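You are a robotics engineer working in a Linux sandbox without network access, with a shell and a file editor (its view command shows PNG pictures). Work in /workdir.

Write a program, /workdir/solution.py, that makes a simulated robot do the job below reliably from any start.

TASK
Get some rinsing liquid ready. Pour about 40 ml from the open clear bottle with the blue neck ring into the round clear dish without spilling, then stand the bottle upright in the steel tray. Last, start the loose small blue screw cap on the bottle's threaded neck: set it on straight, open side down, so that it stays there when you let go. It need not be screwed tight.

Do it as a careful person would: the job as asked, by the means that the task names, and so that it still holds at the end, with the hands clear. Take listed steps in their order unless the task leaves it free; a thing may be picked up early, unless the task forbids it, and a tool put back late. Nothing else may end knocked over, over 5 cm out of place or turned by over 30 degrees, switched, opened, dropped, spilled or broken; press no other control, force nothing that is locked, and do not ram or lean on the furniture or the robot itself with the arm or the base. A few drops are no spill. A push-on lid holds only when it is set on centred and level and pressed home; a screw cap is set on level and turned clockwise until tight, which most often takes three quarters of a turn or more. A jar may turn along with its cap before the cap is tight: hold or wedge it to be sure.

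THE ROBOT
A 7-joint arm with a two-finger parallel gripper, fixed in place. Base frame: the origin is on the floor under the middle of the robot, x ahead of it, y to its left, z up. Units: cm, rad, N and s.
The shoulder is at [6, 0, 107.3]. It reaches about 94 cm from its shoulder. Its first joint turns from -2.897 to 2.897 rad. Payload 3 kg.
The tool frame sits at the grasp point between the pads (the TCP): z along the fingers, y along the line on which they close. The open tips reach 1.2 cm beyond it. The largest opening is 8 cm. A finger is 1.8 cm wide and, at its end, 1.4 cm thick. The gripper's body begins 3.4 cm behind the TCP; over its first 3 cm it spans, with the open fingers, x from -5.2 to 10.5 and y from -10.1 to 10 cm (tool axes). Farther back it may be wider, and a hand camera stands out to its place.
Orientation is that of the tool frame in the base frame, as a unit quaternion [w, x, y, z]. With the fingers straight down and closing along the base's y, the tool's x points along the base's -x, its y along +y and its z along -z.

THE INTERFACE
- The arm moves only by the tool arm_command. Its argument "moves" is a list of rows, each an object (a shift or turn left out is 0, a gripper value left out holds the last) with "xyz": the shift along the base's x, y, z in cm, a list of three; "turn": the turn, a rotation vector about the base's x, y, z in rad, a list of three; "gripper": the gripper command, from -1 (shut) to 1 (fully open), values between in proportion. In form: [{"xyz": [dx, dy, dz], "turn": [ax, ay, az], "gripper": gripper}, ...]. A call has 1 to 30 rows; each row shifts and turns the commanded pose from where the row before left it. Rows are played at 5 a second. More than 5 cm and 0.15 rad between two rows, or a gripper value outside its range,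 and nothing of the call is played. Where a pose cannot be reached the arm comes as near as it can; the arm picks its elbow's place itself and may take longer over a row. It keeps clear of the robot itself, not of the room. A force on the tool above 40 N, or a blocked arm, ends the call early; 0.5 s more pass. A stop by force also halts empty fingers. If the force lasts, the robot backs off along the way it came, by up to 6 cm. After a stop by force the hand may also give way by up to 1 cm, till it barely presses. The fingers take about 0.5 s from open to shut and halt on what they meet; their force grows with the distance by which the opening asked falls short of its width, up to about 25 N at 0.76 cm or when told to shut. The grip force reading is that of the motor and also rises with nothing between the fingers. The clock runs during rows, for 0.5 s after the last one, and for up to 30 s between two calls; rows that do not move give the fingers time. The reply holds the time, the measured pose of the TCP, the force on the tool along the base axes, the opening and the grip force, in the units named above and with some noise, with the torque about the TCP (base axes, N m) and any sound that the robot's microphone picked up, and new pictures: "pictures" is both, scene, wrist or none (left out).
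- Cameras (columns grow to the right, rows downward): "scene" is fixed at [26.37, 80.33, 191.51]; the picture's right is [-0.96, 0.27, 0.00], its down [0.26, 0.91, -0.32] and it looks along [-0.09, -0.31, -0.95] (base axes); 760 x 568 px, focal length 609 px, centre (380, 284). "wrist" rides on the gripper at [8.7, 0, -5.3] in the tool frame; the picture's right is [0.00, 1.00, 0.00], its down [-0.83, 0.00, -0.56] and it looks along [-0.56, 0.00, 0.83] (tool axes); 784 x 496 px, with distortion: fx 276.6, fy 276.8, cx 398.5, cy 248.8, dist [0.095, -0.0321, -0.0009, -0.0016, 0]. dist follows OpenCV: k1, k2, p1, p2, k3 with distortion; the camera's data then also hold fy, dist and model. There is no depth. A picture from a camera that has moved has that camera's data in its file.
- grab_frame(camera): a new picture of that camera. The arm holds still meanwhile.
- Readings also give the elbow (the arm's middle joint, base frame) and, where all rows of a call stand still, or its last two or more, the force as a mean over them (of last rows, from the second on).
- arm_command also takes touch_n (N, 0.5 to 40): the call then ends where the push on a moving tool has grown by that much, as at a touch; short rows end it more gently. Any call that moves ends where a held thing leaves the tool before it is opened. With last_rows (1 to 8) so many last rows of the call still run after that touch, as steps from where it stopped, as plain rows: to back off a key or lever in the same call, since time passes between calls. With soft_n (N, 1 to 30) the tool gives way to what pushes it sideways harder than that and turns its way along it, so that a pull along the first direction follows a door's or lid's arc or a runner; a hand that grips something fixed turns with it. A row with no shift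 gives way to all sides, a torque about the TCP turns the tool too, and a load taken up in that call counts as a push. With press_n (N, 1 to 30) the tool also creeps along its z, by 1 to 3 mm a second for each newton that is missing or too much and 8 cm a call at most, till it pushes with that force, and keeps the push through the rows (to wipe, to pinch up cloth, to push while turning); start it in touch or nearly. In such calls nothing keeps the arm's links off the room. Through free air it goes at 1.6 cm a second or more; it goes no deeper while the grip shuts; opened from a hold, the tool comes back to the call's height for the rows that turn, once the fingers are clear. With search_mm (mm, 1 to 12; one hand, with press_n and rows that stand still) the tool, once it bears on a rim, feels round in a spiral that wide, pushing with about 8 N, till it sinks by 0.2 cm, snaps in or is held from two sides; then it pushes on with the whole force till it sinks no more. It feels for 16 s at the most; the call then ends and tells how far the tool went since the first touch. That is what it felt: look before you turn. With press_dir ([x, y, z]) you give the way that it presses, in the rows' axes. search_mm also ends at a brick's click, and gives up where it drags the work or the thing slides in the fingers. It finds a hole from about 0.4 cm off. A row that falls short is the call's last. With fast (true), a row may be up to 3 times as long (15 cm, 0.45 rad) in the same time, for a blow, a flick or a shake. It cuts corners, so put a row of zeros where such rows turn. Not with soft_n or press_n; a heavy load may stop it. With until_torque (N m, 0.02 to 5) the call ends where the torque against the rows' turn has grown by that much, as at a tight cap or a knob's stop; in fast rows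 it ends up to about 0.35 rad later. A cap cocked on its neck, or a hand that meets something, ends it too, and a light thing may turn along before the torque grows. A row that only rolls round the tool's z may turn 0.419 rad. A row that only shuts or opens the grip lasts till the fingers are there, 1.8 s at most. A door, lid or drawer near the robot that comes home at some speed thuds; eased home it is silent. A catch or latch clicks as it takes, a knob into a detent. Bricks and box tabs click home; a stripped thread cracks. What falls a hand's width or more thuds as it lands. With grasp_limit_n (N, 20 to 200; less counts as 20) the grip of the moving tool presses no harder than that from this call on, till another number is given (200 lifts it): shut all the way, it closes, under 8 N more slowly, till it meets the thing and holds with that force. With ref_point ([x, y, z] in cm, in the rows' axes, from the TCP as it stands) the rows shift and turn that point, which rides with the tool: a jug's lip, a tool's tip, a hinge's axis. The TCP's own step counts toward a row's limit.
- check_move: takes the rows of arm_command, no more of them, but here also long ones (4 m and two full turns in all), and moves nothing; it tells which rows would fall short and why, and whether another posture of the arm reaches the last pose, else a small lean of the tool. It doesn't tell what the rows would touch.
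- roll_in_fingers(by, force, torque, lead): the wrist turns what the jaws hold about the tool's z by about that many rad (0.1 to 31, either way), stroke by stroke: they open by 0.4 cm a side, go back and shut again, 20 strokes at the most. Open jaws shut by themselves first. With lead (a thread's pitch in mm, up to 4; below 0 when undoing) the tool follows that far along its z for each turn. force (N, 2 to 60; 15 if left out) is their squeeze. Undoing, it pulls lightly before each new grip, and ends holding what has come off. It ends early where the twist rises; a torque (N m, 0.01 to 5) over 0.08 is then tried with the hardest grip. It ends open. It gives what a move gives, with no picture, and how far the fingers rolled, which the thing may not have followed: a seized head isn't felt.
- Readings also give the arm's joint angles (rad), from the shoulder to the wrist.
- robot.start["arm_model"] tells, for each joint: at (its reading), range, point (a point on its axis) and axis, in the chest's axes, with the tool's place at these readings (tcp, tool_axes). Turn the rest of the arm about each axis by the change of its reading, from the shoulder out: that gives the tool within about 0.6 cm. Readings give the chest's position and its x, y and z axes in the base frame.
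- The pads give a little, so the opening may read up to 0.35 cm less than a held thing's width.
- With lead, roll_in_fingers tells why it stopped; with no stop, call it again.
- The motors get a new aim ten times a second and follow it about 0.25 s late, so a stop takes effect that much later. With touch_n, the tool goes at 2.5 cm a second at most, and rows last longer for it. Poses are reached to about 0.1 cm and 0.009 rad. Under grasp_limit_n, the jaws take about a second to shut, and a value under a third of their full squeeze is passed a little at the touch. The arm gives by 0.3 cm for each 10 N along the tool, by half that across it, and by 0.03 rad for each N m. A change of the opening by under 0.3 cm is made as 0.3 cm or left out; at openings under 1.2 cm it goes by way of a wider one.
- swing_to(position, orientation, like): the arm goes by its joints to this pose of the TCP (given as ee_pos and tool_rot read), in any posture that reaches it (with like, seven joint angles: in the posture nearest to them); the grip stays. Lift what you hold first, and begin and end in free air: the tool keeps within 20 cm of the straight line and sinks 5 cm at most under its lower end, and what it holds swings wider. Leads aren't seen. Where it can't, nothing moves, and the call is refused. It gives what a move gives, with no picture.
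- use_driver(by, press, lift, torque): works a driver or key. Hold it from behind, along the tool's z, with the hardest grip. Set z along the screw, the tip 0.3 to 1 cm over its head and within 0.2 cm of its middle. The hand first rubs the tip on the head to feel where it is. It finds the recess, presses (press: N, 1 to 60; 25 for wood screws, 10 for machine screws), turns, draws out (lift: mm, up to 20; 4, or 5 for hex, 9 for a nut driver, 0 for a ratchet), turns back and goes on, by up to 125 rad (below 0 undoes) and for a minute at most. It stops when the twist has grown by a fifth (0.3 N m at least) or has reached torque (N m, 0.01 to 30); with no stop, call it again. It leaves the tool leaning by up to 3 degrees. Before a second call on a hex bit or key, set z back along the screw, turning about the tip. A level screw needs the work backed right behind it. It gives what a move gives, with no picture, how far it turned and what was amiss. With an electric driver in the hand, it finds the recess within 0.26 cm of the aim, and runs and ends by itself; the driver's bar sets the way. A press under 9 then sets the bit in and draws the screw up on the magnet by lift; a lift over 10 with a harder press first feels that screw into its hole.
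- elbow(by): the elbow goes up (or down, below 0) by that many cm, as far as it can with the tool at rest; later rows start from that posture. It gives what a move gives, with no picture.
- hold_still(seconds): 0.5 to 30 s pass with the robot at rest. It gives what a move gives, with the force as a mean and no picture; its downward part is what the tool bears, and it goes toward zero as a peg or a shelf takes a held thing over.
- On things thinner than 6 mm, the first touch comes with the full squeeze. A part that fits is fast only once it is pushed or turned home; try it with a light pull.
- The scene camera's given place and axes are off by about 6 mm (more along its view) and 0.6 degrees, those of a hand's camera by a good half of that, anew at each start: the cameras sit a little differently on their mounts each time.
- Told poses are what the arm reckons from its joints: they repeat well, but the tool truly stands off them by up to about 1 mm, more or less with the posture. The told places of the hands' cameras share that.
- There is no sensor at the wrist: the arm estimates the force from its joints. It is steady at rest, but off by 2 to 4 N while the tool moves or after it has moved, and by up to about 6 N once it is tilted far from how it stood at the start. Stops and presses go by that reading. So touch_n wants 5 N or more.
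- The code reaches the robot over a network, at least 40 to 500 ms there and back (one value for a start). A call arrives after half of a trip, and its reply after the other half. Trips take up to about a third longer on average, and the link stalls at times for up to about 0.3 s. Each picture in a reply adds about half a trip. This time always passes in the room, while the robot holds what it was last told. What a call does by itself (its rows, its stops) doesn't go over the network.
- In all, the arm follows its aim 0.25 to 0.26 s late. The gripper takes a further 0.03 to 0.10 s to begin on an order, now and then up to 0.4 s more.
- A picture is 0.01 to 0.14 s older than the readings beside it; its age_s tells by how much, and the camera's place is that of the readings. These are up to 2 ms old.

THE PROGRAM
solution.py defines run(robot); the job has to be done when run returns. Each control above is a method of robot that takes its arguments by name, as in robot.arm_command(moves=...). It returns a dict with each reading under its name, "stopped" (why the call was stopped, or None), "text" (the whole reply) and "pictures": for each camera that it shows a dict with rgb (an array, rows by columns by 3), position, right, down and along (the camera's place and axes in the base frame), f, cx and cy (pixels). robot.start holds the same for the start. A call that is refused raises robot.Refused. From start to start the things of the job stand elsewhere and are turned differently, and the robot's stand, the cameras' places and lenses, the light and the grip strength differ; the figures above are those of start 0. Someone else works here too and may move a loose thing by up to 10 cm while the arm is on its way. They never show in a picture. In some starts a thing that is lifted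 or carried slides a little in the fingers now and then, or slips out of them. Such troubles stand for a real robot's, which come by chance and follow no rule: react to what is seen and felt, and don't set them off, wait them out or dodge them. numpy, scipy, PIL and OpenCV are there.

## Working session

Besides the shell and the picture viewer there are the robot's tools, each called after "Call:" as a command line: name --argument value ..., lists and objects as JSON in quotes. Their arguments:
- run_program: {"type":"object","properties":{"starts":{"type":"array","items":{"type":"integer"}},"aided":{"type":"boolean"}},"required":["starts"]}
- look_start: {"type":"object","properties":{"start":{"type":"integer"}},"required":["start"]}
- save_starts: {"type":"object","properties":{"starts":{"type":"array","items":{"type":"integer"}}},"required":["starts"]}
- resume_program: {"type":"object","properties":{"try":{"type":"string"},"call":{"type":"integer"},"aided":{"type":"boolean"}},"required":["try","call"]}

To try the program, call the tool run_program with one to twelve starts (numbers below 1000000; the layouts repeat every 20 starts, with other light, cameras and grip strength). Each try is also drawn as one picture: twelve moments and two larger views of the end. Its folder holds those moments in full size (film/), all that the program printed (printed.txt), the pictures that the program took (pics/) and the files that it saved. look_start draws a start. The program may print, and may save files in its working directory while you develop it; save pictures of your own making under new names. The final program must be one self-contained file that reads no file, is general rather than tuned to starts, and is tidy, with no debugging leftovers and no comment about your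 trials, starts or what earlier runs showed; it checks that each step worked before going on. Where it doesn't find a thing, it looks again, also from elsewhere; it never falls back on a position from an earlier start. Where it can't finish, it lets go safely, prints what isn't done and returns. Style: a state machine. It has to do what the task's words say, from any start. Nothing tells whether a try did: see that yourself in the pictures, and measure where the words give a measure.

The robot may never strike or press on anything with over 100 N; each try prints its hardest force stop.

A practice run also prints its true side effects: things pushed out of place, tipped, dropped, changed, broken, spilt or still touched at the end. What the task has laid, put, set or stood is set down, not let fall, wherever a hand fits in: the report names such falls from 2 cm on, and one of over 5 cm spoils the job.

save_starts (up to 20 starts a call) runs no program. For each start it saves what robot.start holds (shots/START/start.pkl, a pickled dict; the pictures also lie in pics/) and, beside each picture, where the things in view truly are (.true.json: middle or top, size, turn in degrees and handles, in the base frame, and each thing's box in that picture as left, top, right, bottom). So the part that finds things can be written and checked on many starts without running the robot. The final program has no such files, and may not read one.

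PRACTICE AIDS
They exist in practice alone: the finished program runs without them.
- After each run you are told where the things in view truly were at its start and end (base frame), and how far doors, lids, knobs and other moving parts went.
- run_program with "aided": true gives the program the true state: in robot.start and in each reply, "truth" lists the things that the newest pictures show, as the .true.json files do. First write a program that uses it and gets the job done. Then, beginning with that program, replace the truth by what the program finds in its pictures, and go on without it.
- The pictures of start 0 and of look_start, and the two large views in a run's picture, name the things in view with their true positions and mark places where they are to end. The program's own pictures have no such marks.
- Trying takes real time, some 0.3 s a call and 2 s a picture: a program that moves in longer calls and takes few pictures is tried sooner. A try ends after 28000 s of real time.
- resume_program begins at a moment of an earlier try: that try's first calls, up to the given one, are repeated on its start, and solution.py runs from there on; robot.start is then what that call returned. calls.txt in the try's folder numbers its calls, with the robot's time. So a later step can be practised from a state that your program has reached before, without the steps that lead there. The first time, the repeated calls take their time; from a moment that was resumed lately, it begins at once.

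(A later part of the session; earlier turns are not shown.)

```bash
cd /workdir/dev; cat p3_measure.py p4_arm.py
```

```text
# ---------------------------------------------------------------- close measurements

def fit_body(view, shape, foot, axes, search=0.4, least=0.008):
    """Places a blue shape of known attitude in space by its outline; None if it is not there."""
    start = np.array(foot, float)
    scale = view.pixels_per_cm(foot + axes @ shape.mean(0))
    for width in (search, search / 2, search / 4, 0.0):
        edges = trace(view, view.dye, shape, foot, axes, max(2.0, width * scale), least, count=120)
        if shape is RING:  # its far side is dulled by the neck in front of it
            toward = unit(((view.position - foot) @ axes)[:2])
            near = edges.points[:, :2] @ toward > -0.5 * RING_RADIUS
            edges = Edges(*(part[near] for part in edges[:3]), near.sum() / 80)
        if edges.share < 0.4:
            return None
        foot = least_squares(lambda x: np.r_[misfit(view, edges, x, axes), 0.05 * (x - start)], foot,
                             loss="cauchy", f_scale=0.4 if width < search else 1.5).x
    close = np.abs(misfit(view, edges, foot, axes)) < 0.9
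    return foot if edges.share * close.mean() > 0.45 else None


class Mount:
    """Learns how the wrist camera sits by watching the neck ring from several poses."""

    PRIOR = np.array([0.3, 0.3, 0.45, 0.007, 0.007, 0.007])
    POSE_ERROR, EDGE_ERROR = 0.035, 0.25

    def __init__(self):
        self.correction = np.zeros(6)
        self.sights = []
        self.places = 0

    def new_place(self):
        self.places += 1

    def add(self, view, ring):
        """Takes in one measured ring centre; returns the best place for the ring so far."""
        self.sights.append((self.places, view.told_position, view.told_axes,
                            (ring - view.position) @ view.axes, view.focal[0]))
        places = sorted({sight[0] for sight in self.sights})
        size = 6 + 3 * len(places)
        rows, values = [np.eye(6, size) / self.PRIOR[:, None]], [np.zeros(6)]
        for place, position, axes, seen, focal in self.sights:
            distance, ray = np.linalg.norm(seen), unit(seen)
            across = self.EDGE_ERROR * distance / focal
            along = across * distance / RING_RADIUS
            weight = (np.outer(ray, ray) / np.hypot(along, self.POSE_ERROR)
                      + (np.eye(3) - np.outer(ray, ray)) / np.hypot(across, self.POSE_ERROR))
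            row = np.zeros((3, size))
            row[:, :3], row[:, 3:6] = np.eye(3), np.cross(np.eye(3), seen).T
            column = 6 + 3 * places.index(place)
            row[:, column:column + 3] = -axes.T
            rows.append(weight @ row)
            values.append(weight @ (-seen - position @ axes))
        solution = np.linalg.lstsq(np.vstack(rows), np.concatenate(values), rcond=None)[0]
        self.correction = solution[:6]
        return solution[-3:]


def liquid_level(view, foot, axis, low=2.0, high=9.6):
    """The height of the liquid on the bottle's axis, by its dark far edge, and how clear that is."""
    heights = np.arange(low, high, 0.02)
    away = bearing(foot + axis * RING_HEIGHT / 2 - view.position)
    angles = np.radians(np.linspace(-80, 80, 65))
    pixels = view.project(foot + heights[:, None, None] * axis + LIQUID_RADIUS * heading(away + angles))
    tangents = np.gradient(pixels, axis=1)
    outward = unit(np.stack([-tangents[..., 1], tangents[..., 0]], -1))
    rise = sample(view.light, pixels + 1.2 * outward) - sample(view.light, pixels - 1.2 * outward)
    evidence = np.tanh(rise / 0.04)
    rows, columns = np.indices(evidence.shape)
    slants = np.linspace(-1, 1, 21) * 0.5 / 0.02
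    scores = np.array([ndimage.map_coordinates(evidence, [rows + slant * np.sin(angles), columns], order=1).mean(1)
                       for slant in slants]).max(0)
    return float(heights[scores.argmax()]), float(scores.max())


# ---------------------------------------------------------------- the arm

# The robot's own camera mast, and postures that lead from behind it over the shoulder to the front.
MAST = np.array([-16.3, 17.5, 0.0])
OVER_THE_TOP = np.array([[1.5, -0.9, 0.5, 0.6, 0.0, 2.6, 0.5],
                         [1.0, -0.6, -0.6, 0.9, 0.0, 2.2, 0.0],
                         [0.8, -0.2, 0.0, 1.8, 0.0, 1.5, 0.0]])
WRIST_RADIUS, WRIST_FORK = 6.0, 7.5


class Trouble(Exception):
    """A step did not work out as planned; lost names the things that have to be searched for."""

    def __init__(self, message, lost=()):
        super().__init__(message)
        self.lost = lost


def facing(azimuth, pitch=0.0):
    """Tool axes with the fingers toward azimuth, pitched down, the camera on top or in front."""
    ahead = heading(azimuth)
    x = np.sin(pitch) * ahead + np.cos(pitch) * UP
    z = np.cos(pitch) * ahead - np.sin(pitch) * UP
    return np.c_[x, np.cross(z, x), z]


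def gripper_value(opening):
    return float(np.clip(opening / 4 - 1, -1, 1))


def between(start, end, share):
    return Pose(start.position + share * (end.position - start.position),
                turn(share * turn_between(start.axes, end.axes)) @ start.axes)


def filled_box(*spans):
    grids = np.meshgrid(*(np.linspace(low, high, int((high - low) / 1.3) + 2) for low, high in spans))
    return np.stack(grids, -1).reshape(-1, 3)


def hand_points(opening):
    """Points that fill the hand, its camera and the wrist, in tool axes."""
    half = opening / 2
    parts = [filled_box((-3.1, 3.1), (-10.2, 10.2), (-13.5, -6.0)),
             filled_box((-2.3, 2.3), (-10.2, 10.2), (-6.0, -3.4)),
             filled_box((-5.2, -3.0), (-2.0, 2.0), (-10.5, -5.0)),
             filled_box((3.0, 10.8), (-1.6, 1.6), (-11.0, -3.4)),
             filled_box((-3.5, 3.5), (-9.0, -3.0), (-16.5, -10.5))]
    parts += [circle(4.6, z, 16) for z in np.arange(-30.0, -9.0, 2.0)]
    for side in (np.array([1, 1, 1]), np.array([1, -1, 1])):
        parts += [side * filled_box((-0.9, 0.9), (half, half + 1.5), (-1.0, 1.2)),
                  side * filled_box((-0.9, 0.9), (half + 0.8, half + 2.8), (-3.4, -1.8))]
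    return np.vstack(parts)


def clearance(points, name, thing):
    """The least distance from points to a thing that stands on the bench."""
    offset = points - thing.foot
    if name == "tray":
        beyond = np.abs((offset @ turn(UP * thing.yaw))[:, :2]) - TRAY_HALF
        aside, height = np.linalg.norm(np.maximum(beyond, 0), axis=1) + np.minimum(beyond.max(1), 0), TRAY_HEIGHT
    else:
        radius, height = {"bottle": (BOTTLE_RADIUS, BOTTLE_HEIGHT), "cap": (CAP_RADIUS, CAP_HEIGHT),
                          "dish": (DISH_RADIUS, DISH_HEIGHT)}[name]
        aside = np.hypot(offset[:, 0], offset[:, 1]) - radius
    above = offset[:, 2] - height
    return float((np.hypot(np.maximum(aside, 0), np.maximum(above, 0))
                  + np.minimum(np.maximum(aside, above), 0)).min())


class Kinematics:
    """The arm's model, to judge poses before going to them."""

    def __init__(self, start):
        model, chest = start["arm_model"], np.array(start["chest position"])
        self.rest, self.range = np.array(model["at"]), np.array(model["range"])
        self.points, self.tcp = chest + model["point"], chest + model["tcp"]
        self.tool = np.array(model["tool_axes"]).T
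        self.joint_axes = unit(np.array(model["axis"]))
        self.shoulder = self.points[0]

    def forward(self, joints):
        steps = turn(self.joint_axes * (joints - self.rest)[:, None])
        rotation, shift, points, axes = np.eye(3), np.zeros(3), [], []
        for point, axis, step in zip(self.points, self.joint_axes, steps):
            points.append(rotation @ point + shift)
            axes.append(rotation @ axis)
            shift = shift + rotation @ (point - step @ point)
            rotation = rotation @ step
        return Pose(rotation @ self.tcp + shift, rotation @ self.tool), np.array(points), np.array(axes)

    def solve(self, pose, joints):
        """Joint angles near the given ones that reach pose, or None."""
        for _ in range(30):
            now, points, axes = self.forward(joints)
            error = np.r_[(pose.position - now.position) / 30, turn_between(now.axes, pose.axes)]
            if np.linalg.norm(error) < 2e-3:
                return joints
            jacobian = np.vstack([np.cross(axes, now.position - points).T / 30, axes.T])
            step = jacobian.T @ np.linalg.solve(jacobian @ jacobian.T + 1e-3 * np.eye(6), error)
            joints = np.clip(joints + step * min(1.0, 0.3 / np.abs(step).max()), *self.range.T)
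        return None

    def wrist_balls(self, joints):
        """The middles of two balls that wrap the wrist joint and the forearm's fork beside it."""
        _, points, axes = self.forward(joints)
        return points[5] + np.outer([0.0, WRIST_FORK], axes[5])

    def margin(self, joints):
        """How far a posture is from joint limits, a stretched elbow, the bench and the mast, in rad."""
        elbow, wrist = self.forward(joints)[1][3:5]
        beside_mast = min(flat_distance(point, MAST) for point in np.linspace(elbow, wrist, 5))
        over_bench = self.wrist_balls(joints)[:, 2].min() - WRIST_RADIUS - BENCH_Z
        return min((joints - self.range[:, 0]).min(), (self.range[:, 1] - joints).min(),
                   joints[3] - 0.5, (over_bench - 0.5) / 8.0, (beside_mast - 9.0) / 12.0)

    def behind_mast(self, joints):
        elbow, wrist = self.forward(joints)[1][3:5]
        return wrist[1] > MAST[1] and np.interp(MAST[1], [elbow[1], wrist[1]], [elbow[0], wrist[0]]) < MAST[0] + 8.0

    def posture_for(self, pose):
        """An elbow-up posture with the plain wrist that reaches pose, or None."""
        outward = bearing(pose.position - self.shoulder)
        azimuth = bearing(np.cross(UP, pose.axes[:, 1]))
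        pitch = np.arctan2(-pose.axes[2, 2], pose.axes[2, 0])
        aside = (azimuth - outward + np.pi) % (2 * np.pi) - np.pi
        level = max(0.0, 1 - pitch / (np.pi / 2))
        side = 1.0 if aside > 0.8 * (1 - level) else -1.0
        roll = level * side * 0.6 + (1 - level) * (side * np.pi - aside)
        return self.solve(pose, np.array([outward - 0.25 * side * level, 0.45, 0.0, 1.9,
                                          1.55 * side * level, 1.0, roll]))

    def postures_along(self, poses):
        """The postures on the way through poses, or None if one is out of reach."""
        postures = [self.posture_for(poses[0])]
        for pose in poses[1:]:
            if postures[-1] is not None:
                postures.append(self.solve(pose, postures[-1]))
        return None if postures[-1] is None else postures


class Arm:
    """Smooth moves on top of the robot's rows, and its newest readings."""

    def __init__(self, robot):
        self.robot = robot
        self.reply = robot.start
        self.aim = self.pose

    @property
    def pose(self):
        w, x, y, z = self.reply["tool_rot"]
        return Pose(np.array(self.reply["ee_pos"], float), Rotation.from_quat([x, y, z, w]).as_matrix())

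    @property
    def joints(self):
        return np.array(self.reply["joint angles"], float)

    @property
    def opening(self):
        return self.reply["gripper_width"]

    def _take(self, reply):
        """Keeps a reply; tells whether the tool is where it was sent."""
        self.reply = reply
        arrived = (not reply["stopped"] and np.linalg.norm(self.pose.position - self.aim.position) < 0.7
                   and np.linalg.norm(turn_between(self.pose.axes, self.aim.axes)) < 0.04)
        if not arrived:
            self.aim = self.pose
        return arrived

    @staticmethod
    def rows(start, poses):
        return [{"xyz": (b.position - a.position).tolist(), "turn": turn_between(a.axes, b.axes).tolist()}
                for a, b in zip([start] + poses, poses)]

    def play(self, poses, opening=None, **options):
        """Goes through poses, one a row; False if the tool stopped short."""
        for first in range(0, len(poses), 30):
            part = poses[first:first + 30]
            rows = self.rows(self.aim, part)
            if opening is not None:
                rows[0]["gripper"] = gripper_value(opening)
            self.aim = part[-1]
            if not self._take(self.robot.arm_command(moves=rows, pictures="none", **options)):
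                return False
        return True

    def eased(self, waypoints, speed, spin):
        """Rows along waypoints that start and end gently; speed in cm/s and spin in rad/s at most."""
        poses = [self.aim] + list(waypoints)
        times = np.r_[0, np.cumsum([max(np.linalg.norm(b.position - a.position) / speed,
                                        np.linalg.norm(turn_between(a.axes, b.axes)) / spin, 1e-6)
                                    for a, b in zip(poses, poses[1:])])]
        rows = 5 * times[-1]
        calls = int(np.ceil(rows / 26))
        count = int(np.ceil(rows / calls)) + (3 if rows > 1 else 0) if calls == 1 else 30
        pace = np.minimum(np.minimum(np.arange(1, count + 1), np.arange(count, 0, -1)), 4)
        progress = np.cumsum(np.tile(pace, calls)) / (pace.sum() * calls) * times[-1]
        legs = np.clip(np.searchsorted(times, progress) - 1, 0, len(poses) - 2)
        return [between(poses[k], poses[k + 1], (t - times[k]) / (times[k + 1] - times[k]))
                for k, t in zip(legs, progress)]

    def go(self, *waypoints, speed=18.0, spin=0.65, **options):
        if not self.play(self.eased(waypoints, speed, spin), **options):
            raise Trouble("the arm stopped short: %s" % (self.reply["stopped"] or "out of reach"))

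    def swing(self, pose, joints):
        x, y, z, w = Rotation.from_matrix(pose.axes).as_quat()
        reply = self.robot.swing_to(position=pose.position.tolist(), orientation=[w, x, y, z],
                                    like=joints.tolist())
        self.aim = pose
        if not self._take(reply):
            raise Trouble("the swing stopped short")

    def grip(self, *openings, **options):
        rows = [row for opening in openings for row in ({"gripper": gripper_value(opening)}, {}, {})]
        self._take(self.robot.arm_command(moves=rows, pictures="none", **options))

    def let_go(self, opening):
        """Opens a little first, so that the pads come off the thing gently."""
        self.grip(self.opening + 0.6, opening)

    def wait(self, seconds):
        self._take(self.robot.hold_still(seconds=seconds))

    def picture(self, camera):
        reply = self.robot.grab_frame(camera=camera)
        self.reply = {**self.reply, **reply}
        return reply["pictures"][camera]
```

```bash
cd /workdir/dev; sed -n 1,420p p5_job.py
```

```text
# ---------------------------------------------------------------- the job

POUR, STAND, CLOSE = "pour 40 ml into the dish", "stand the bottle in the tray", "start the cap on the neck"

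WANTED_ML, SHORT_BY_ML = 40.0, 2.5
ML_PER_CM = np.pi * LIQUID_RADIUS ** 2
# Held at POUR_TILT, the bottle drains to POUR_LEVEL; each further rad lowers that by LEVEL_PER_RAD.
POUR_TILT, POUR_LEVEL, LEVEL_PER_RAD, DRAIN_SECONDS = np.radians(85.0), 5.79, 25.5, 6.0
PEEK_TILT = np.radians(60.0)

GRIP_HEIGHT, CARRY_HEIGHTS, SWING_HEIGHT = 8.0, (1.3, 2.1, 2.8, 4.6, 6.0), 30.0
CAP_GRIP_HEIGHT, CAP_CARRY_HEIGHT = 1.5, 24.0
OPEN, BOTTLE_SQUEEZE, CAP_OPENING = 8.0, 4.5, 4.8
REACH, MOVED_BY = 92.0, 12.0

BOTTLE_PROFILE = np.array([[2.75, 0, 0], [2.75, 0, 5.0], [2.75, 0, 7.5], [2.75, 0, 9.8],
                           [2.1, 0, 11.4], [1.5, 0, RING_HEIGHT], [1.2, 0, BOTTLE_HEIGHT]])
BOTTLE_FOOTPRINT = np.vstack([circle(1.5, 0, 8), circle(BOTTLE_RADIUS + 1.0, 0, 16)])
CAP_TRIES = 0.15 * np.array([[0, 0], [1, 0], [-1, 0], [0, 1], [0, -1], [2, 0], [-2, 0],
                             [1, 1], [-1, -1], [1, -1], [-1, 1]])

# How a thing in the fingers is watched: its outline, its radius at the pads, how far and for how faint
# an edge to look, and the least shifts across and along the line of sight that count as a slide.
Watch = namedtuple("Watch", "shape radius search least across along")
WATCHES = {"bottle": Watch(RING, BOTTLE_RADIUS, 0.7, 0.008, 0.065, 0.14),
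           "cap": Watch(CAP, CAP_RADIUS, 0.4, 0.004, 0.06, 0.25)}


def holding(held, foot, azimuth, tilt=0.0):
    """The tool pose that puts a thing's foot at foot, tipped toward azimuth; held is its pose in the tool."""
    axes = turn(UP * azimuth) @ turn([0.0, tilt, 0.0]) @ held.axes.T
    return Pose(foot - axes @ held.position, axes)


def plain_hold(height, pitch):
    """The pose in the tool of a thing gripped squarely at height, the fingers pitched down."""
    axes = facing(0.0, pitch).T
    return Pose(axes @ (-height * UP), axes)


SIDE_HOLD = plain_hold(GRIP_HEIGHT, 0.0)


def entry(foot, azimuth):
    """The hand's way in to a standing bottle, from behind and above."""
    grip = holding(SIDE_HOLD, foot, azimuth)
    return [shifted(grip, up * UP - back * heading(azimuth))
            for back, up in ((9.0, 5.0), (4.5, 1.0), (0.0, 0.0))]


def overlook(foot, azimuth, height=SWING_HEIGHT, back=7.0):
    """A tool pose from which the wrist camera looks down at a place on the bench."""
    return Pose(foot + height * UP - back * heading(azimuth), facing(azimuth, 0.95))


def pouring(held, dish, azimuth, tilt, hover=CARRY_HEIGHTS[0]):
    """The tool pose on the way from upright beside the dish, hover above the bench, to the lip over it."""
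    profile = BOTTLE_PROFILE @ (turn(UP * azimuth) @ turn([0.0, tilt, 0.0])).T
    share = ramp(tilt, 0.0, PEEK_TILT)
    foot = dish - (10.0 - 9.0 * share) * heading(azimuth) - profile[-1]
    foot[2] = dish[2] + hover + share * (DISH_HEIGHT + 1.2 - hover) - profile[:, 2].min()
    return holding(held, foot, azimuth, tilt)


def tilt_for(level):
    """The tilt at which the bottle drains to level."""
    return POUR_TILT + (POUR_LEVEL - level) / LEVEL_PER_RAD


class Job:
    """The state machine: each state does one step, checks it and names the next state."""

    VISITS = 20

    def __init__(self, robot):
        self.robot = robot
        self.arm = Arm(robot)
        self.model = Kinematics(robot.start)
        self.camera = within(self.arm.pose, camera_pose(robot.start["pictures"]["wrist"]))
        self.mount = Mount()
        self.bench = np.r_[self.model.shoulder[:2], BENCH_Z]
        self.things, self.missing, self.views = {}, set(FINDERS), []
        self.side, self.azimuth, self.pitch, self.neck_azimuth = -1.0, 0.0, np.pi / 2, 0.0
        self.carrying = self.held = self.held_as_seen = self.taken_from = None
        self.slid, self.hover = False, CARRY_HEIGHTS[0]
        self.full_level = self.level = self.tilt_bias = None
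        self.done = {POUR: False, STAND: False, CLOSE: False}

    def run(self):
        state, visits = self.survey, Counter()
        while state is not None and visits[self.give_up] < 3:
            if visits[state] >= self.VISITS:
                state = self.give_up
            visits[state] += 1
            print("%.0f s: %s" % (self.arm.reply["time_s"], state.__name__))
            self.robot.tag = state.__name__  #DEV
            self.robot.job = self  #DEV
            try:
                state = state()
            except (Trouble, self.robot.Refused) as trouble:
                print("  trouble:", trouble)
                self.missing.update(getattr(trouble, "lost", ()))
                state = self.give_up if visits[self.give_up] else self.recover
        for step, done in self.done.items():
            print(("done: " if done else "NOT done: ") + step)

    # ------------------------------------------------------------ looking

    def wrist_view(self):
        """A picture whose camera is placed by the tool's pose, so that eye and hand agree."""
        return View(self.arm.picture("wrist"), self.mount.correction, carried(self.arm.pose, self.camera))

    def look_for_missing(self, view, centre, reach):
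        for name in sorted(self.missing):
            sighting = find(name, view, centre, reach)
            if sighting:
                self.things[name] = sighting
                self.missing.remove(name)
                dev_compare(self, name, sighting)  #DEV
        return not self.missing

    def refine(self, view, *names):
        """Updates the things that a wrist picture shows well; returns their names."""
        seen = []
        for name in names:
            known = self.things[name].foot
            sighting = find(name, view, np.r_[known[:2], self.bench[2]], MOVED_BY)
            if sighting and sighting.score > 0.55 and np.linalg.norm(sighting.foot - view.position) < 60:
                self.things[name] = sighting
                seen.append(name)
                dev_compare(self, name, sighting)  #DEV
        return seen

    def glance(self):
        """Checks in the scene picture whether someone has moved what stands on the bench."""
        view = View(self.arm.picture("scene"))
        for name in ("dish", "tray", "cap"):
            known = self.things[name].foot
            sighting = find(name, view, known, MOVED_BY)
            print("    glance", name, sighting and (round(flat_distance(sighting.foot, known), 2), round(sighting.score, 2)))  #DEV
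            if sighting and sighting.score > 0.6 and flat_distance(sighting.foot, known) > 3.5:
                print("  the %s has been moved" % name)
                self.things[name] = sighting

    def sight_ring(self, view, tolerance=1.5):
        """Measures where the standing bottle is; False if it has gone from where it stood."""
        known = self.things["bottle"].foot
        foot = fit_body(view, RING, known, np.eye(3))
        if foot is None or flat_distance(foot, known) > tolerance:
            sighting = find("bottle", view, known, MOVED_BY)
            if sighting is None:
                raise Trouble("the bottle is not in view", lost=["bottle"])
            foot = fit_body(view, RING, sighting.foot, np.eye(3))
            if foot is None or flat_distance(foot, known) > tolerance:
                self.things["bottle"] = sighting
                self.mount.new_place()
                return False
        foot = self.mount.add(view, foot + RING_HEIGHT * UP) - RING_HEIGHT * UP
        view.remount(self.mount.correction)
        self.things["bottle"] = Sighting(foot, None, 1.0)
        dev_compare(self, "bottle", self.things["bottle"])  #DEV
        return True

    def held_pose(self):
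        return carried(self.arm.pose, self.held)

    def bottle_tilt(self):
        return float(np.arccos(min(self.held_pose().axes[2, 2], 1.0)))

    def landed(self):
        return self.held_pose().position[2] < self.bench[2] + 0.7

    def grips(self):
        return abs(self.arm.opening + 0.05 - 2 * WATCHES[self.carrying].radius) < 0.4

    def follow(self, view):
        """Keeps up with the thing in the fingers; True if it has slid since the last look."""
        watch, thing = WATCHES[self.carrying], self.held_pose()
        guesses = (thing.position - step * 1.5 * watch.search * thing.axes[:, 2] for step in range(3))
        fits = (fit_body(view, watch.shape, guess, thing.axes, watch.search, watch.least) for guess in guesses)
        foot = next((fit for fit in fits if fit is not None), None)
        if foot is None or not self.grips():
            raise Trouble("the %s is not in the fingers as it was" % self.carrying)
        seen = (foot + thing.axes @ watch.shape.mean(0) - view.position) @ view.axes
        if self.held_as_seen is None:
            self.held_as_seen = seen
        shift = seen - self.held_as_seen
        print("    %s in hand" % self.carrying, (foot - self.arm.pose.position) @ self.arm.pose.axes, "held", self.held.position, "across %.3f along %.3f" % (np.linalg.norm(np.cross(shift, unit(seen))), shift @ unit(seen)), self.arm.opening, self.arm.reply["gripper_force"], self.arm.reply["time_s"])  #DEV
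        if np.linalg.norm(np.cross(shift, unit(seen))) < watch.across and abs(shift @ unit(seen)) < watch.along:
            return False
        print("  the %s has slid by %.2f cm" % (self.carrying, np.linalg.norm(shift)))
        self.held = shifted(self.held, view.axes @ shift @ self.arm.pose.axes)
        self.held_as_seen, self.slid = seen, True
        return True

    def read_level(self, view, bottle):
        """The liquid's level, which is never above the last one read nor far below it."""
        span = (3.0, 9.7) if self.level is None else (self.level - 2.4, self.level + 0.4)
        level, clearness = liquid_level(view, bottle.position, bottle.axes[:, 2], *span)
        print("    level %.2f clear %.2f" % (level, clearness))  #DEV
        return level, clearness

    def bottle_in_tray(self):
        tray = self.things["tray"]
        offset = (self.things["bottle"].foot - tray.foot) @ turn(UP * tray.yaw)
        print("    in tray at", offset)  #DEV
        return bool((np.abs(offset[:2]) < TRAY_HALF - BOTTLE_RADIUS - 0.2).all())

    # ------------------------------------------------------------ planning

    def poured(self):
        return (self.full_level - self.level) * ML_PER_CM

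    def next_dose(self):
        """The ml to aim at: short of the rest for as long as the bottle's tilt in this grip is unsure."""
        rest = WANTED_ML - self.poured()
        if self.slid:
            return rest - 20.0
        return max(0.75 * rest, SHORT_BY_ML) if self.tilt_bias is None else rest

    def outward(self, point):
        return bearing(point - self.model.shoulder)

    def gap(self, points, names):
        return min(clearance(points, name, self.things[name]) for name in names)

    def room(self, poses, opening, names):
        """The least gap between the hand at poses and the named things."""
        return self.gap(np.vstack([pose.position + hand_points(opening) @ pose.axes.T for pose in poses]), names)

    def ease(self, poses):
        """The arm's least margin along poses, less where the wrist comes near dish or tray."""
        postures = self.model.postures_along(poses)
        if postures is None:
            return -np.inf
        balls = np.vstack([self.model.wrist_balls(joints) for joints in postures])
        return min(*map(self.model.margin, postures), (self.gap(balls, ("dish", "tray")) - WRIST_RADIUS) / 3)

    def best_azimuth(self, point, side, poses_for, obstacles=()):
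        """Of the ways to face point from one side, the one with most margin and room: (merit, azimuth)."""
        choices = []
        for aside in np.radians(np.arange(15, 101, 7)):
            azimuth = self.outward(point) + side * aside
            poses = poses_for(azimuth)
            merit = min(self.ease(poses), 0.5)
            if obstacles:
                merit = min(merit, (self.room(poses, OPEN, obstacles) - 0.3) / 1.5)
            choices.append((merit - 0.05 * abs(aside - 0.95), azimuth))
        return max(choices)

    def plan_grip(self, side, foot):
        return self.best_azimuth(foot, side, lambda azimuth: entry(foot, azimuth), ("dish", "tray"))

    def plan_pour(self, side):
        dish, tilts = self.things["dish"].foot, np.radians([0, 20, 40, 60, 75, 90])
        return self.best_azimuth(dish, side, lambda azimuth: [pouring(SIDE_HOLD, dish, azimuth, t) for t in tilts])

    def plan_side(self):
        """From which side the hand comes at the bottle, for all that is still to do with it."""
        def merit(side):
            plans = [self.plan_grip(side, self.things["bottle"].foot), self.plan_grip(side, self.place_in_tray())]
            if not self.done[POUR]:
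                plans.append(self.plan_pour(side))
            print("    side", side, [round(float(p[0]), 2) for p in plans])  #DEV
            return min(plans)[0] - 0.1 * side
        return max((-1.0, 1.0), key=merit)

    def carry_height(self, feet, azimuths):
        """The least height at which bottle, hand and wrist clear everything on the way through feet."""
        names = ("dish", "tray", "cap")
        for height in CARRY_HEIGHTS:
            poses = [holding(self.held, foot + height * UP, azimuth) for foot, azimuth in zip(feet, azimuths)]
            footprints = np.vstack([foot + height * UP + BOTTLE_FOOTPRINT for foot in feet])
            if min(self.gap(footprints, names), self.room(poses, OPEN, names)) > 0.5 and self.ease(poses) > 0:
                break
        return height

    def place_in_tray(self):
        """The tray's middle, or a little along it if that leaves the hand more room at the cap."""
        tray, cap = self.things["tray"], self.things["cap"]
        places = [tray.foot + along * heading(tray.yaw) + TRAY_FLOOR * UP for along in (0, -0.8, 0.8, -1.6, 1.6)]
        return max(places, key=lambda place: min(flat_distance(place, cap.foot), 11.0))

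    def plan_cap(self):
        """The azimuth and pitch at which the hand takes the cap with most room."""
        cap, choices = self.things["cap"].foot, []
        for pitch in np.radians([90, 75, 100, 62]):
            held = plain_hold(CAP_GRIP_HEIGHT, pitch)
            for aside in np.radians(np.arange(-285, 16, 15)):
                azimuth = self.outward(cap) + aside
                poses = [holding(held, cap + up * UP, azimuth) for up in (0.0, 3.0, 7.0, 11.0, CAP_CARRY_HEIGHT)]
                room = self.room(poses, CAP_OPENING, ("bottle", "dish", "tray"))
                if room > 0.2:
                    merit = min(self.ease([poses[0], poses[-1]]), room / 4, 0.5)
                    choices.append((merit - 0.02 * abs(aside + 1.3) - 0.5 * abs(pitch - np.pi / 2), azimuth, pitch))
            if choices and max(choices)[0] > 0.2:
                break
        if not choices or max(choices)[0] < -0.3:
            raise Trouble("there is no room to take the cap")
        print("    cap plan", np.array(max(choices)))  #DEV
        return max(choices)[1:]

    def over_neck(self, azimuth, gap):
        """The tool pose that has the cap, be it held yet or not, gap above the bottle's lip."""
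        held = self.held if self.carrying else plain_hold(CAP_GRIP_HEIGHT, self.pitch)
        return holding(held, self.things["bottle"].foot + (BOTTLE_HEIGHT + gap) * UP, azimuth)

    # ------------------------------------------------------------ moving

    def rise(self, height):
        lift = self.bench[2] + height - self.arm.aim.position[2]
        if lift > 0.1:
            self.arm.go(shifted(self.arm.aim, lift * UP))

    def swing(self, pose):
        joints = self.model.posture_for(pose)
        if joints is None:
            raise Trouble("a pose is out of reach")
        start = self.arm.joints
        parts = int(np.abs(joints - start).max() / 2.2) + 1
        for share in np.arange(1, parts) / parts:
            midway = start + share * (joints - start)
            self.arm.swing(self.model.forward(midway)[0], midway)
        self.arm.swing(pose, joints)

    def take(self, name, foot):
        """Notes that the fingers have shut on a thing that stands at foot."""
        self.carrying, self.taken_from = name, foot
        self.held = within(self.arm.pose, Pose(foot, turn(UP * self.azimuth)))
        self.held_as_seen, self.slid, self.tilt_bias = None, False, None

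    def carry(self, place, azimuth):
        """Takes the upright bottle to above place, low over the bench, and watches it on the way."""
        start = self.held_pose().position
        steps = 4 * (int(flat_distance(start, place) / 10) + 1)
        feet = np.linspace([*start[:2], self.bench[2]], [*place[:2], self.bench[2]], steps + 1)
        azimuths = self.azimuth + np.linspace(0, (azimuth - self.azimuth + np.pi) % (2 * np.pi) - np.pi, steps + 1)
        for first in range(0, steps, 4):
            self.hover = self.carry_height(feet[first:first + 5], azimuths[first:first + 5])
            for step in (first, first + 4):
                foot, self.azimuth = feet[step] + self.hover * UP, azimuths[step]
                if step > first or abs(foot[2] - self.held_pose().position[2]) > 0.4:
                    self.arm.go(holding(self.held, foot, self.azimuth), speed=9.0, spin=0.4)
                    self.follow(self.wrist_view())
                    if self.landed() or np.linalg.norm(self.held.position - SIDE_HOLD.position) > 2.0:
                        raise Trouble("the bottle has slipped down in the fingers")

    def tip(self, start, end, spin):
        tilts = np.linspace(start, end, int(abs(end - start) / 0.15) + 2)[1:]
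        self.arm.go(*(pouring(self.held, self.things["dish"].foot, self.azimuth, t, self.hover) for t in tilts),
                    speed=12.0, spin=spin)

    def drain(self, tilt):
        """Holds the bottle at tilt for a set time, or till it slides; rights it and returns the tilt held."""
        self.tip(PEEK_TILT, tilt - 0.02, 0.35)
        self.tip(tilt - 0.02, 2 * tilt - 0.02 - self.bottle_tilt(), 0.35)
        end = self.arm.reply["time_s"] + DRAIN_SECONDS
        while not self.follow(self.wrist_view()) and self.arm.reply["time_s"] < end - 0.6:
            self.arm.wait(0.6)
        held_at = self.bottle_tilt()
        self.tip(tilt, 0.0, 0.5)
        return held_at

    def lower(self, place):
        """Sinks the held thing till it bears on something; returns how far above place that is."""
        target = holding(self.held, place - 0.9 * UP, self.azimuth)
        for touch in (6.0, 9.0, 12.0):
            self.arm.play(self.arm.eased([target], 1.5, 0.3), touch_n=touch)
            above = self.held_pose().position[2] - place[2]
            print("    lowered to", self.held_pose().position - place, touch)  #DEV
            if above < 0.15:
                break
        return above

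    def release_bottle(self):
        """Opens the fingers and backs out the way they came."""
        foot = self.held_pose().position
        self.arm.let_go(OPEN)
        self.carrying = None
        self.things["bottle"] = Sighting(np.r_[foot[:2], min(foot[2], self.bench[2] + TRAY_FLOOR)], None, 1.0)
        self.mount.new_place()
        back = -heading(self.azimuth)
        self.arm.go(shifted(self.arm.aim, 4.5 * back + 1.0 * UP), speed=5.0)
        if self.level: self.dev_level()  #DEV
        self.arm.go(shifted(self.arm.aim, 4.5 * back + 4.0 * UP), shifted(self.arm.aim, 4.5 * back + 11.0 * UP))

    def dev_level(self):  #DEV
        view = self.wrist_view()  #DEV
        foot = fit_body(view, RING, self.things["bottle"].foot, np.eye(3), 0.8)  #DEV
        if foot is not None: print("    STANDING poured %.1f" % ((self.full_level - self.read_level(view, Pose(foot, np.eye(3)))[0]) * ML_PER_CM))  #DEV
  #DEV
    def free_hand(self):
        """Puts what the hand holds back where it was taken from; failing that, down where it is."""
        place, self.taken_from = self.taken_from, None
        if self.carrying == "bottle":
            if self.grips():
                if self.bottle_tilt() > 0.1:
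                    self.tip(self.bottle_tilt(), 0.0, 0.5)
                if place is None or self.landed():
                    place = np.r_[self.held_pose().position[:2], self.bench[2]]
                else:
                    self.carry(place, self.plan_grip(self.side, place)[1])
                self.lower(place)
            self.release_bottle()
        elif self.carrying == "cap":
            if self.grips() and place is not None:
                self.azimuth = self.plan_cap()[0]
                self.rise(CAP_CARRY_HEIGHT)
                self.swing(holding(self.held, place + CAP_CARRY_HEIGHT * UP, self.azimuth))
                self.arm.go(holding(self.held, place + 1.0 * UP, self.azimuth))
                self.lower(place)
            self.arm.let_go(CAP_OPENING)
            self.carrying = None
        self.rise(CAP_CARRY_HEIGHT)

    # ------------------------------------------------------------ states

    def survey(self):
        """Finds the things in the scene picture."""
        if self.model.behind_mast(self.arm.joints):
```

```bash
cd /workdir/dev; sed -n 421,900p p5_job.py; cat devtail.py build.sh
```

```text
            return self.leave_mast
        if not self.missing or self.look_for_missing(View(self.arm.picture("scene")), self.bench, REACH):
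            return self.view_tray
        return self.search

    def leave_mast(self):
        """Frees a forearm that lies behind the robot's mast: backs round it, then comes over the top."""
        start = self.arm.pose
        for angle in np.radians([100, 125, 150, 175, 200, 215]):
            if angle > bearing(start.position - MAST) % (2 * np.pi):
                point = MAST + 27.0 * heading(angle) + (BENCH_Z + 34.0) * UP
                self.arm.go(Pose(point, turn(UP * (self.outward(point) - self.outward(start.position))) @ start.axes))
        for joints in OVER_THE_TOP:
            self.arm.swing(self.model.forward(joints)[0], joints)
        return self.survey

    def search(self):
        """Looks for missing things from several places, which also takes the arm out of the scene's way."""
        known = [self.outward(thing.foot) for thing in self.things.values()]
        middle = np.mean(known) if known else self.outward(self.arm.pose.position)
        self.rise(SWING_HEIGHT)
        for azimuth in middle + np.array([0.0, 0.45, 0.9, -0.45, -0.9]):
            self.swing(overlook(self.bench + 55.0 * heading(azimuth), azimuth - 0.3))
            if (self.look_for_missing(self.wrist_view(), self.bench + 60.0 * heading(azimuth), 30.0)
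                    or self.look_for_missing(View(self.arm.picture("scene")), self.bench, REACH)):
                return self.view_tray
        print("  not found:", ", ".join(sorted(self.missing)))
        return self.give_up

    def view_tray(self):
        """Looks at the tray from above, and whether the bottle stands in it once the pouring is done."""
        tray = self.things["tray"].foot
        self.rise(SWING_HEIGHT)
        self.swing(overlook(tray, self.outward(tray) - 0.9))
        self.views = [self.wrist_view()]
        self.refine(self.views[0], "tray", "cap")
        self.done[STAND] = self.done[POUR] and bool(self.refine(self.views[0], "bottle")) and self.bottle_in_tray()
        return self.view_neck if self.done[STAND] else self.view_bottle

    def view_bottle(self):
        """Looks at the bottle from above, from two directions, which also calibrates the camera."""
        self.side = self.plan_side()
        foot = self.things["bottle"].foot
        azimuths = [a for a in self.outward(foot) + self.side * np.radians(np.arange(10, 111, 10))
                    if self.ease([overlook(foot, a), overlook(foot, a, 18.0, 2.0)]) > 0.25]
        if not azimuths:
            raise Trouble("the bottle is out of reach", lost=["bottle"])
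        self.rise(SWING_HEIGHT)
        self.arm.grip(OPEN, grasp_limit_n=200)
        self.swing(overlook(foot, azimuths[-1]))
        self.views.append(self.wrist_view())
        if not self.refine(self.views[-1], "bottle"):
            raise Trouble("the bottle is not in view", lost=["bottle"])
        self.mount.new_place()
        if flat_distance(self.things["bottle"].foot, foot) > 4.0 or not self.sight_ring(self.views[-1]):
            return self.view_bottle
        for azimuth in (azimuths[-1], azimuths[0]):
            self.arm.go(overlook(self.things["bottle"].foot, azimuth, 18.0, 2.0))
            self.views.append(self.wrist_view())
            if not self.sight_ring(self.views[-1]):
                return self.view_bottle
        for view in self.views:
            self.refine(view.remount(self.mount.correction), "dish", "tray", "cap")
        return self.grasp_bottle

    def grasp_bottle(self):
        """Comes at the bottle from the side, reads its level on the way and grips it."""
        merit, self.azimuth = self.plan_grip(self.side, self.things["bottle"].foot)
        if merit < 0:
            raise Trouble("there is no room to take the bottle")
        levels = []
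        for stage in range(3):
            pose = entry(self.things["bottle"].foot, self.azimuth)[stage]
            if stage == 0:
                self.arm.go(shifted(pose, 7.0 * UP), pose)
            else:
                self.arm.go(pose, speed=9.0)
            view = self.wrist_view()
            if not self.sight_ring(view):
                self.arm.go(shifted(self.arm.aim, 12.0 * UP - 4.0 * heading(self.azimuth)))
                return self.view_bottle
            levels.append(self.read_level(view, Pose(self.things["bottle"].foot, np.eye(3)))[0])
        foot = self.things["bottle"].foot
        if self.full_level is None:
            self.bench[2] = foot[2]
        for view in self.views:
            self.refine(view.remount(self.mount.correction), "dish", "tray", "cap")
        self.views = []
        self.arm.go(shifted(self.arm.aim, foot + GRIP_HEIGHT * UP - self.arm.pose.position))
        self.arm.grip(BOTTLE_SQUEEZE)
        self.take("bottle", foot)
        view = self.wrist_view()
        self.follow(view)
        levels.append(self.read_level(view, self.held_pose())[0])
        self.level = float(np.median(levels[1:]))
        if self.full_level is None:
            self.full_level = self.level
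        return self.judge_amount

    def judge_amount(self):
        """Works out from the level how much has been poured."""
        print("  %.1f ml poured so far" % self.poured())
        self.done[POUR] = self.done[POUR] or self.poured() > WANTED_ML - SHORT_BY_ML
        self.glance()
        return self.stand_bottle if self.done[POUR] else self.pour

    def pour(self):
        """One dose: tips the bottle till it drains to a set level, rights it and reads the level."""
        merit, azimuth = self.plan_pour(self.side)
        if merit < 0:
            raise Trouble("the dish is out of reach", lost=["dish"])
        place = carried(pouring(self.held, self.things["dish"].foot, azimuth, 0.0), self.held).position
        if flat_distance(place, self.held_pose().position) > 1.0 or self.landed():
            self.carry(place, azimuth)
        if self.next_dose() < SHORT_BY_ML:
            return self.regrip

        self.tip(0.0, PEEK_TILT, 0.5)
        view = self.wrist_view()
        self.follow(view)
        if self.next_dose() < SHORT_BY_ML:
            return self.regrip
        dish = fit_outline(view, np.minimum(view.grey, 0.6), DISH, self.things["dish"].foot, 0.02, search=1.0)
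        dev_compare(self, "dish", dish)  #DEV
        if dish.score < 0.45:
            self.tip(PEEK_TILT, 0.0, 0.5)
            if not self.refine(view, "dish"):
                raise Trouble("the dish is not under the lip", lost=["dish"])
            return self.pour
        self.things["dish"] = dish

        tilt = self.drain(tilt_for(self.level - self.next_dose() / ML_PER_CM) + (self.tilt_bias or 0.0))
        self.arm.wait(1.0)
        view = self.wrist_view()
        self.follow(view)
        level, clearness = self.read_level(view, self.held_pose())
        if self.slid or clearness < 0.4:
            return self.regrip
        print("    DOSE tilt %.2f from %.2f got %.2f bias %.2f" % (np.degrees(tilt), self.level, level, np.degrees(tilt - tilt_for(level))))  #DEV
        self.level, self.tilt_bias = level, tilt - tilt_for(level)
        return self.judge_amount

    def regrip(self):
        """Stands the bottle down, where it rights itself and its level can be read anew."""
        self.free_hand()
        return self.view_bottle

    def stand_bottle(self):
        place = self.place_in_tray()
        merit, azimuth = self.plan_grip(self.side, place)
        if merit < 0:
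            raise Trouble("there is no room at the tray", lost=["tray"])
        self.carry(place, azimuth)
        if abs(self.lower(place)) > 0.6:
            self.follow(self.wrist_view())
            if not self.landed():
                raise Trouble("the bottle does not meet the tray's floor", lost=["tray"])
        self.release_bottle()
        return self.view_tray

    def view_neck(self):
        """Turns the hand about the neck, which shows the neck's axis free of camera errors."""
        cap_azimuth, self.pitch = self.plan_cap()
        turns = (0.0, 0.7, 1.4)
        starts = sorted(self.outward(self.things["bottle"].foot) + np.radians(np.arange(-270, -84, 15)),
                        key=lambda a: abs((a + turns[-1] - cap_azimuth + np.pi) % (2 * np.pi) - np.pi))
        start = next((a for a in starts
                      if self.ease([self.over_neck(a, 8.0)] + [self.over_neck(a + t, 1.0) for t in turns]) > 0.2), None)
        if start is None:
            raise Trouble("the bottle's neck is out of reach")
        self.swing(self.over_neck(start, 8.0))
        self.mount.new_place()
        if not self.sight_ring(self.wrist_view()):
            return self.view_tray
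        for self.neck_azimuth in start + np.array(turns):
            self.arm.go(self.over_neck(self.neck_azimuth, 1.0))
            if not self.sight_ring(self.wrist_view()):
                return self.view_tray
        return self.view_cap

    def view_cap(self):
        self.azimuth, self.pitch = self.plan_cap()
        before = self.things["cap"].foot
        self.rise(CAP_CARRY_HEIGHT)
        self.swing(holding(plain_hold(CAP_GRIP_HEIGHT, self.pitch), before + CAP_CARRY_HEIGHT * UP, self.azimuth))
        if not self.refine(self.wrist_view(), "cap"):
            raise Trouble("the cap is not in view", lost=["cap"])
        return self.view_cap if flat_distance(before, self.things["cap"].foot) > 1.0 else self.grasp_cap

    def grasp_cap(self):
        held, foot = plain_hold(CAP_GRIP_HEIGHT, self.pitch), self.things["cap"].foot
        for up, speed in ((8.0, 16.0), (2.5, 8.0), (0.0, 5.0)):
            self.arm.go(holding(held, foot + up * UP, self.azimuth), speed=speed, opening=CAP_OPENING)
            view = self.wrist_view()
            cap = fit_outline(view, view.violet, CAP, foot, 0.008)
            dev_compare(self, "cap", cap)  #DEV
            if cap.score < 0.6:
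                return self.view_cap
            foot = cap.foot
        self.arm.grip(0.0, grasp_limit_n=20)
        self.take("cap", foot)
        self.held.position[1] = 0.0
        self.follow(self.wrist_view())
        return self.bring_cap

    def bring_cap(self):
        """Carries the cap to just above the neck and checks that both are where they should be."""
        self.azimuth = self.neck_azimuth
        self.rise(CAP_CARRY_HEIGHT)
        self.swing(self.over_neck(self.azimuth, 8.0))
        self.arm.go(self.over_neck(self.azimuth, 1.0))
        view = self.wrist_view()
        self.follow(view)
        if not self.sight_ring(view, 0.35):
            raise Trouble("the bottle has been moved")
        return self.set_cap

    def set_cap(self):
        """Dips the cap onto the neck, a little aside if it bears on the rim, and gives it a short turn."""
        for aside in CAP_TRIES:
            top = self.things["bottle"].foot + BOTTLE_HEIGHT * UP + turn(UP * self.azimuth)[:, :2] @ aside
            above = holding(self.held, top + 0.35 * UP, self.azimuth)
            self.arm.go(above, speed=4.0)
            self.arm.go(shifted(self.arm.aim, above.position - self.arm.pose.position))
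            self.arm.go(shifted(self.arm.aim, -0.9 * UP), speed=1.5)
            self.follow(self.wrist_view())
            print("    try", aside, self.held_pose().position - top, self.arm.reply["ft_force"])  #DEV
            if self.held_pose().position[2] < top[2] - 0.32:
                break
            self.arm.go(shifted(self.arm.aim, 1.0 * UP), speed=4.0)
        else:
            raise Trouble("the cap does not go onto the neck")
        self.arm.go(shifted(self.arm.aim, -0.7 * UP), speed=1.5)
        print("    pressed", self.held_pose().position - top, self.arm.reply["ft_force"])  #DEV
        twist = turn(-1.0 * UP)
        self.arm.go(Pose(top + twist @ (self.arm.aim.position - top), twist @ self.arm.aim.axes), spin=0.5)
        self.azimuth -= 1.0
        print("    turned", self.held_pose().position - top, self.arm.reply["ft_force"], self.arm.reply["wrist_torque"])  #DEV
        self.arm.go(shifted(self.arm.aim, (self.arm.pose.position[2] - self.arm.aim.position[2]) * UP))
        self.arm.let_go(CAP_OPENING + 1.0)
        self.carrying = None
        self.arm.go(shifted(self.arm.aim, 3.0 * UP), speed=6.0)
        return self.check_cap

    def check_cap(self):
        """Looks whether the cap has stayed on the neck; takes it again if it sits too high or askew."""
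        seat = self.things["bottle"].foot + (BOTTLE_HEIGHT - 1.0) * UP
        foot = fit_body(self.wrist_view(), CAP, seat, np.eye(3))
        print("    cap on neck", foot if foot is None else foot - seat)  #DEV
        if foot is None:
            raise Trouble("the cap is not on the neck", lost=["cap"])
        if np.linalg.norm(foot - seat) > 0.55:
            self.things["cap"] = Sighting(foot, None, 1.0)
            return self.grasp_cap
        self.done[CLOSE] = True
        self.rise(SWING_HEIGHT)
        return None

    def recover(self):
        self.free_hand()
        return self.survey

    def give_up(self):
        self.free_hand()
        return None


def run(robot):
    Job(robot).run()

import pickle as _pickle
class _Logged:
    def __init__(s,robot):
        s._r=robot; s.start=robot.start; s.Refused=robot.Refused; s.log=[dict(robot.start,tag='start')]; s.tag=''; s.was={}
    def __getattr__(s,name):
        f=getattr(s._r,name)
        def call(**kw):
            rep=f(**kw)
            s.log.append(dict(rep,tag=name+':'+s.tag,kw=kw))
            j=s.__dict__.get('job')
            if j is not None and name=='grab_frame':
                s.log[-1]['state']=dict(tag=s.tag,mount=j.mount.correction.copy(),held=None if j.held is None else tuple(j.held),tool=tuple(j.arm.pose),carrying=j.carrying,things={k:tuple(v) for k,v in j.things.items()},opening=j.arm.opening,level=j.level)
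            for k,n in _NM.items():
                t=_truth(rep,n)
                if t is None or 'centre' not in t or (j is not None and j.carrying==k): 
                    if j is not None and j.carrying==k: s.was.pop(k,None)
                    continue
                c=np.array(t['centre'])
                if k in s.was and np.linalg.norm(c-s.was[k][0])>0.25: print('   ** MOVED',k,s.was[k],'->',c,'call',len(s.log)-1,'tilt',t.get('tilt'))
                s.was[k]=(c,len(s.log)-1)
            snd=[l for l in rep['text'].split('\n') if 'sound' in l or 'heard' in l]
            if snd: print('   ~~',snd)
            if ('out of reach' in rep['text'] or 'leant' in rep['text']) and name!='check_move': print('   !!',len(s.log)-1,[l for l in rep['text'].split('\n') if 'reach' in l or 'leant' in l])
            if rep['stopped'] and 'as much as was asked' not in rep['stopped']: print('   !! call',len(s.log)-1,rep['stopped'])
            return rep
        return call
def _truth(rep,name):
    for t in rep.get('truth',[]):
        if t['name']==name: return t
_run=run
def run(robot):
    np.set_printoptions(precision=3,suppress=True,linewidth=170)
    r=_Logged(robot)
    import io,contextlib
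    buf=io.StringIO()
    try:
        with contextlib.redirect_stdout(buf): _run(r)
    finally:
        _pickle.dump(r.log,open('log.pkl','wb')); open('full.txt','w').write(buf.getvalue())
        for l in buf.getvalue().split('\n'):
            if any(k in l for k in ('trouble','**','!!','~~','slid','DOSE','STANDING','try','NOT','cap on','not found','give_up','been moved')): print(l.strip()[:150])
_NM={'bottle':'alcohol bottle','cap':'lid','dish':'rinsing dish','tray':'steel parts tray'}
def dev_compare(job,name,s):
    t=_truth(job.arm.reply,_NM[name])
    e='' if t is None else (s.foot-np.r_[np.array(t.get('centre',t.get('top')))[:2],t['foot_top_z'][0] if 'foot_top_z' in t else 86])
    print('    see',name,s.foot,'score %.2f'%s.score,'err',e, job.mount.correction if name=='bottle' else '')
#!/bin/bash
cd /workdir/dev
cat p1_head.py p2_vision.py p3_measure.py p4_arm.py > vis.py
if [ "$1" = final ]; then cat vis.py p5_job.py | grep -v '#DEV$' > ../solution.py
else cat vis.py p5_job.py devtail.py $1 > ../solution.py; fi
python3 -c "import sys; sys.path.insert(0,'..'); import solution"; rm -rf ../__pycache__
```

```bash
cd /workdir/runs; grep -n -B12 -A12 "trouble" 020_start12/full.txt | cut -c1-200 | head -120
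```

```text
63-98 s: view_bottle
64-    side -1.0 [0.5, 0.44, 0.47]
65-    side 1.0 [0.5, 0.44, -0.0]
66-    see bottle [26.68  71.045 85.999] score 0.90 err [ 0.08   0.045 -0.001] [ 0.202 -0.23   0.25  -0.     0.002 -0.003]
67-    see bottle [26.63  71.045 86.431] score 1.00 err [0.03  0.045 0.431] [ 0.202 -0.23   0.25  -0.     0.002 -0.003]
68-    see bottle [26.593 71.026 86.225] score 1.00 err [-0.007  0.026  0.225] [ 0.18  -0.263  0.229 -0.003  0.003 -0.001]
69-    see bottle [26.602 70.977 86.181] score 1.00 err [ 0.002 -0.023  0.181] [ 0.205 -0.287  0.225 -0.003  0.004 -0.001]
70-    see tray [ 1.511 67.742 85.999] score 0.88 err [ 0.211  0.142 -0.001] 
71-    see cap [12.087 60.095 85.999] score 0.99 err [ 0.087  0.095 -0.001] 
72-    see cap [11.905 60.001 85.999] score 0.78 err [-0.095  0.001 -0.001] 
73-    see cap [11.989 59.908 85.999] score 1.00 err [-0.011 -0.092 -0.001] 
74-111 s: grasp_bottle
75:  trouble: the arm stopped short: out of reach
76-116 s: recover
77:  trouble: the arm stopped short: out of reach
78-119 s: recover
79-119 s: survey
80-119 s: view_tray
81-    see tray [ 1.193 67.508 85.999] score 0.99 err [-0.107 -0.092 -0.001] 
82-    see cap [11.93  59.903 85.999] score 1.00 err [-0.07  -0.097 -0.001] 
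83-123 s: view_bottle
84-    side -1.0 [0.5, 0.44, 0.47]
85-    side 1.0 [0.5, 0.44, -0.0]
86-    see bottle [26.575 70.985 85.999] score 0.90 err [-0.025 -0.015 -0.001] [ 0.205 -0.287  0.225 -0.003  0.004 -0.001]
87-    see bottle [26.525 70.989 86.518] score 1.00 err [-0.075 -0.011  0.518] [ 0.205 -0.287  0.225 -0.003  0.004 -0.001]
88-    see bottle [26.599 70.977 86.056] score 1.00 err [-0.001 -0.023  0.056] [ 0.207 -0.275  0.229 -0.002  0.004 -0.001]
89-    see bottle [26.577 70.969 86.068] score 1.00 err [-0.023 -0.031  0.068] [ 0.217 -0.266  0.226 -0.002  0.004 -0.001]
--
203-    see cap [12.044 59.965 85.999] score 1.00 err [ 0.044 -0.035 -0.001] 
204-    bottle in hand [-8.005  0.045 -0.017] held [-8.004  0.01  -0.01 ] across 0.000 along 0.000 5.49 27.4 312.1
205-    level 5.34 clear 0.86
206-312 s: judge_amount
207-  40.8 ml poured so far
208-    glance dish (0.46, np.float64(0.98))
209-    glance tray (1.06, np.float64(0.41))
210-    glance cap None
211-312 s: stand_bottle
212-    bottle in hand [-8.009  0.046 -0.013] held [-8.004  0.01  -0.01 ] across 0.001 along 0.005 5.49 27.6 314.9
213-    bottle in hand [-9.463 -0.318  0.811] held [-8.004  0.01  -0.01 ] across 0.634 along 1.593 5.52 26.7 318.1
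214-  the bottle has slid by 1.71 cm
215:  trouble: the bottle has slipped down in the fingers
216-318 s: recover
217-    lowered to [ 0.128 -0.029 -0.159] 6.0
218-    level 5.34 clear 0.81
219-    STANDING poured 41.6
220-330 s: survey
221-330 s: view_tray
222-    see tray [ 1.287 67.505 85.999] score 0.99 err [-0.013 -0.095 -0.001] 
223-    see cap [12.037 59.92  85.999] score 1.00 err [ 0.037 -0.08  -0.001] 
224-    see bottle [19.758 70.115 85.999] score 1.00 err [-0.042 -0.085 -0.001] [ 0.202 -0.274  0.238 -0.002  0.004 -0.003]
225-    in tray at [-15.559 -10.292   0.   ]
226-334 s: view_bottle
227-    side -1.0 [0.5, 0.44]
```

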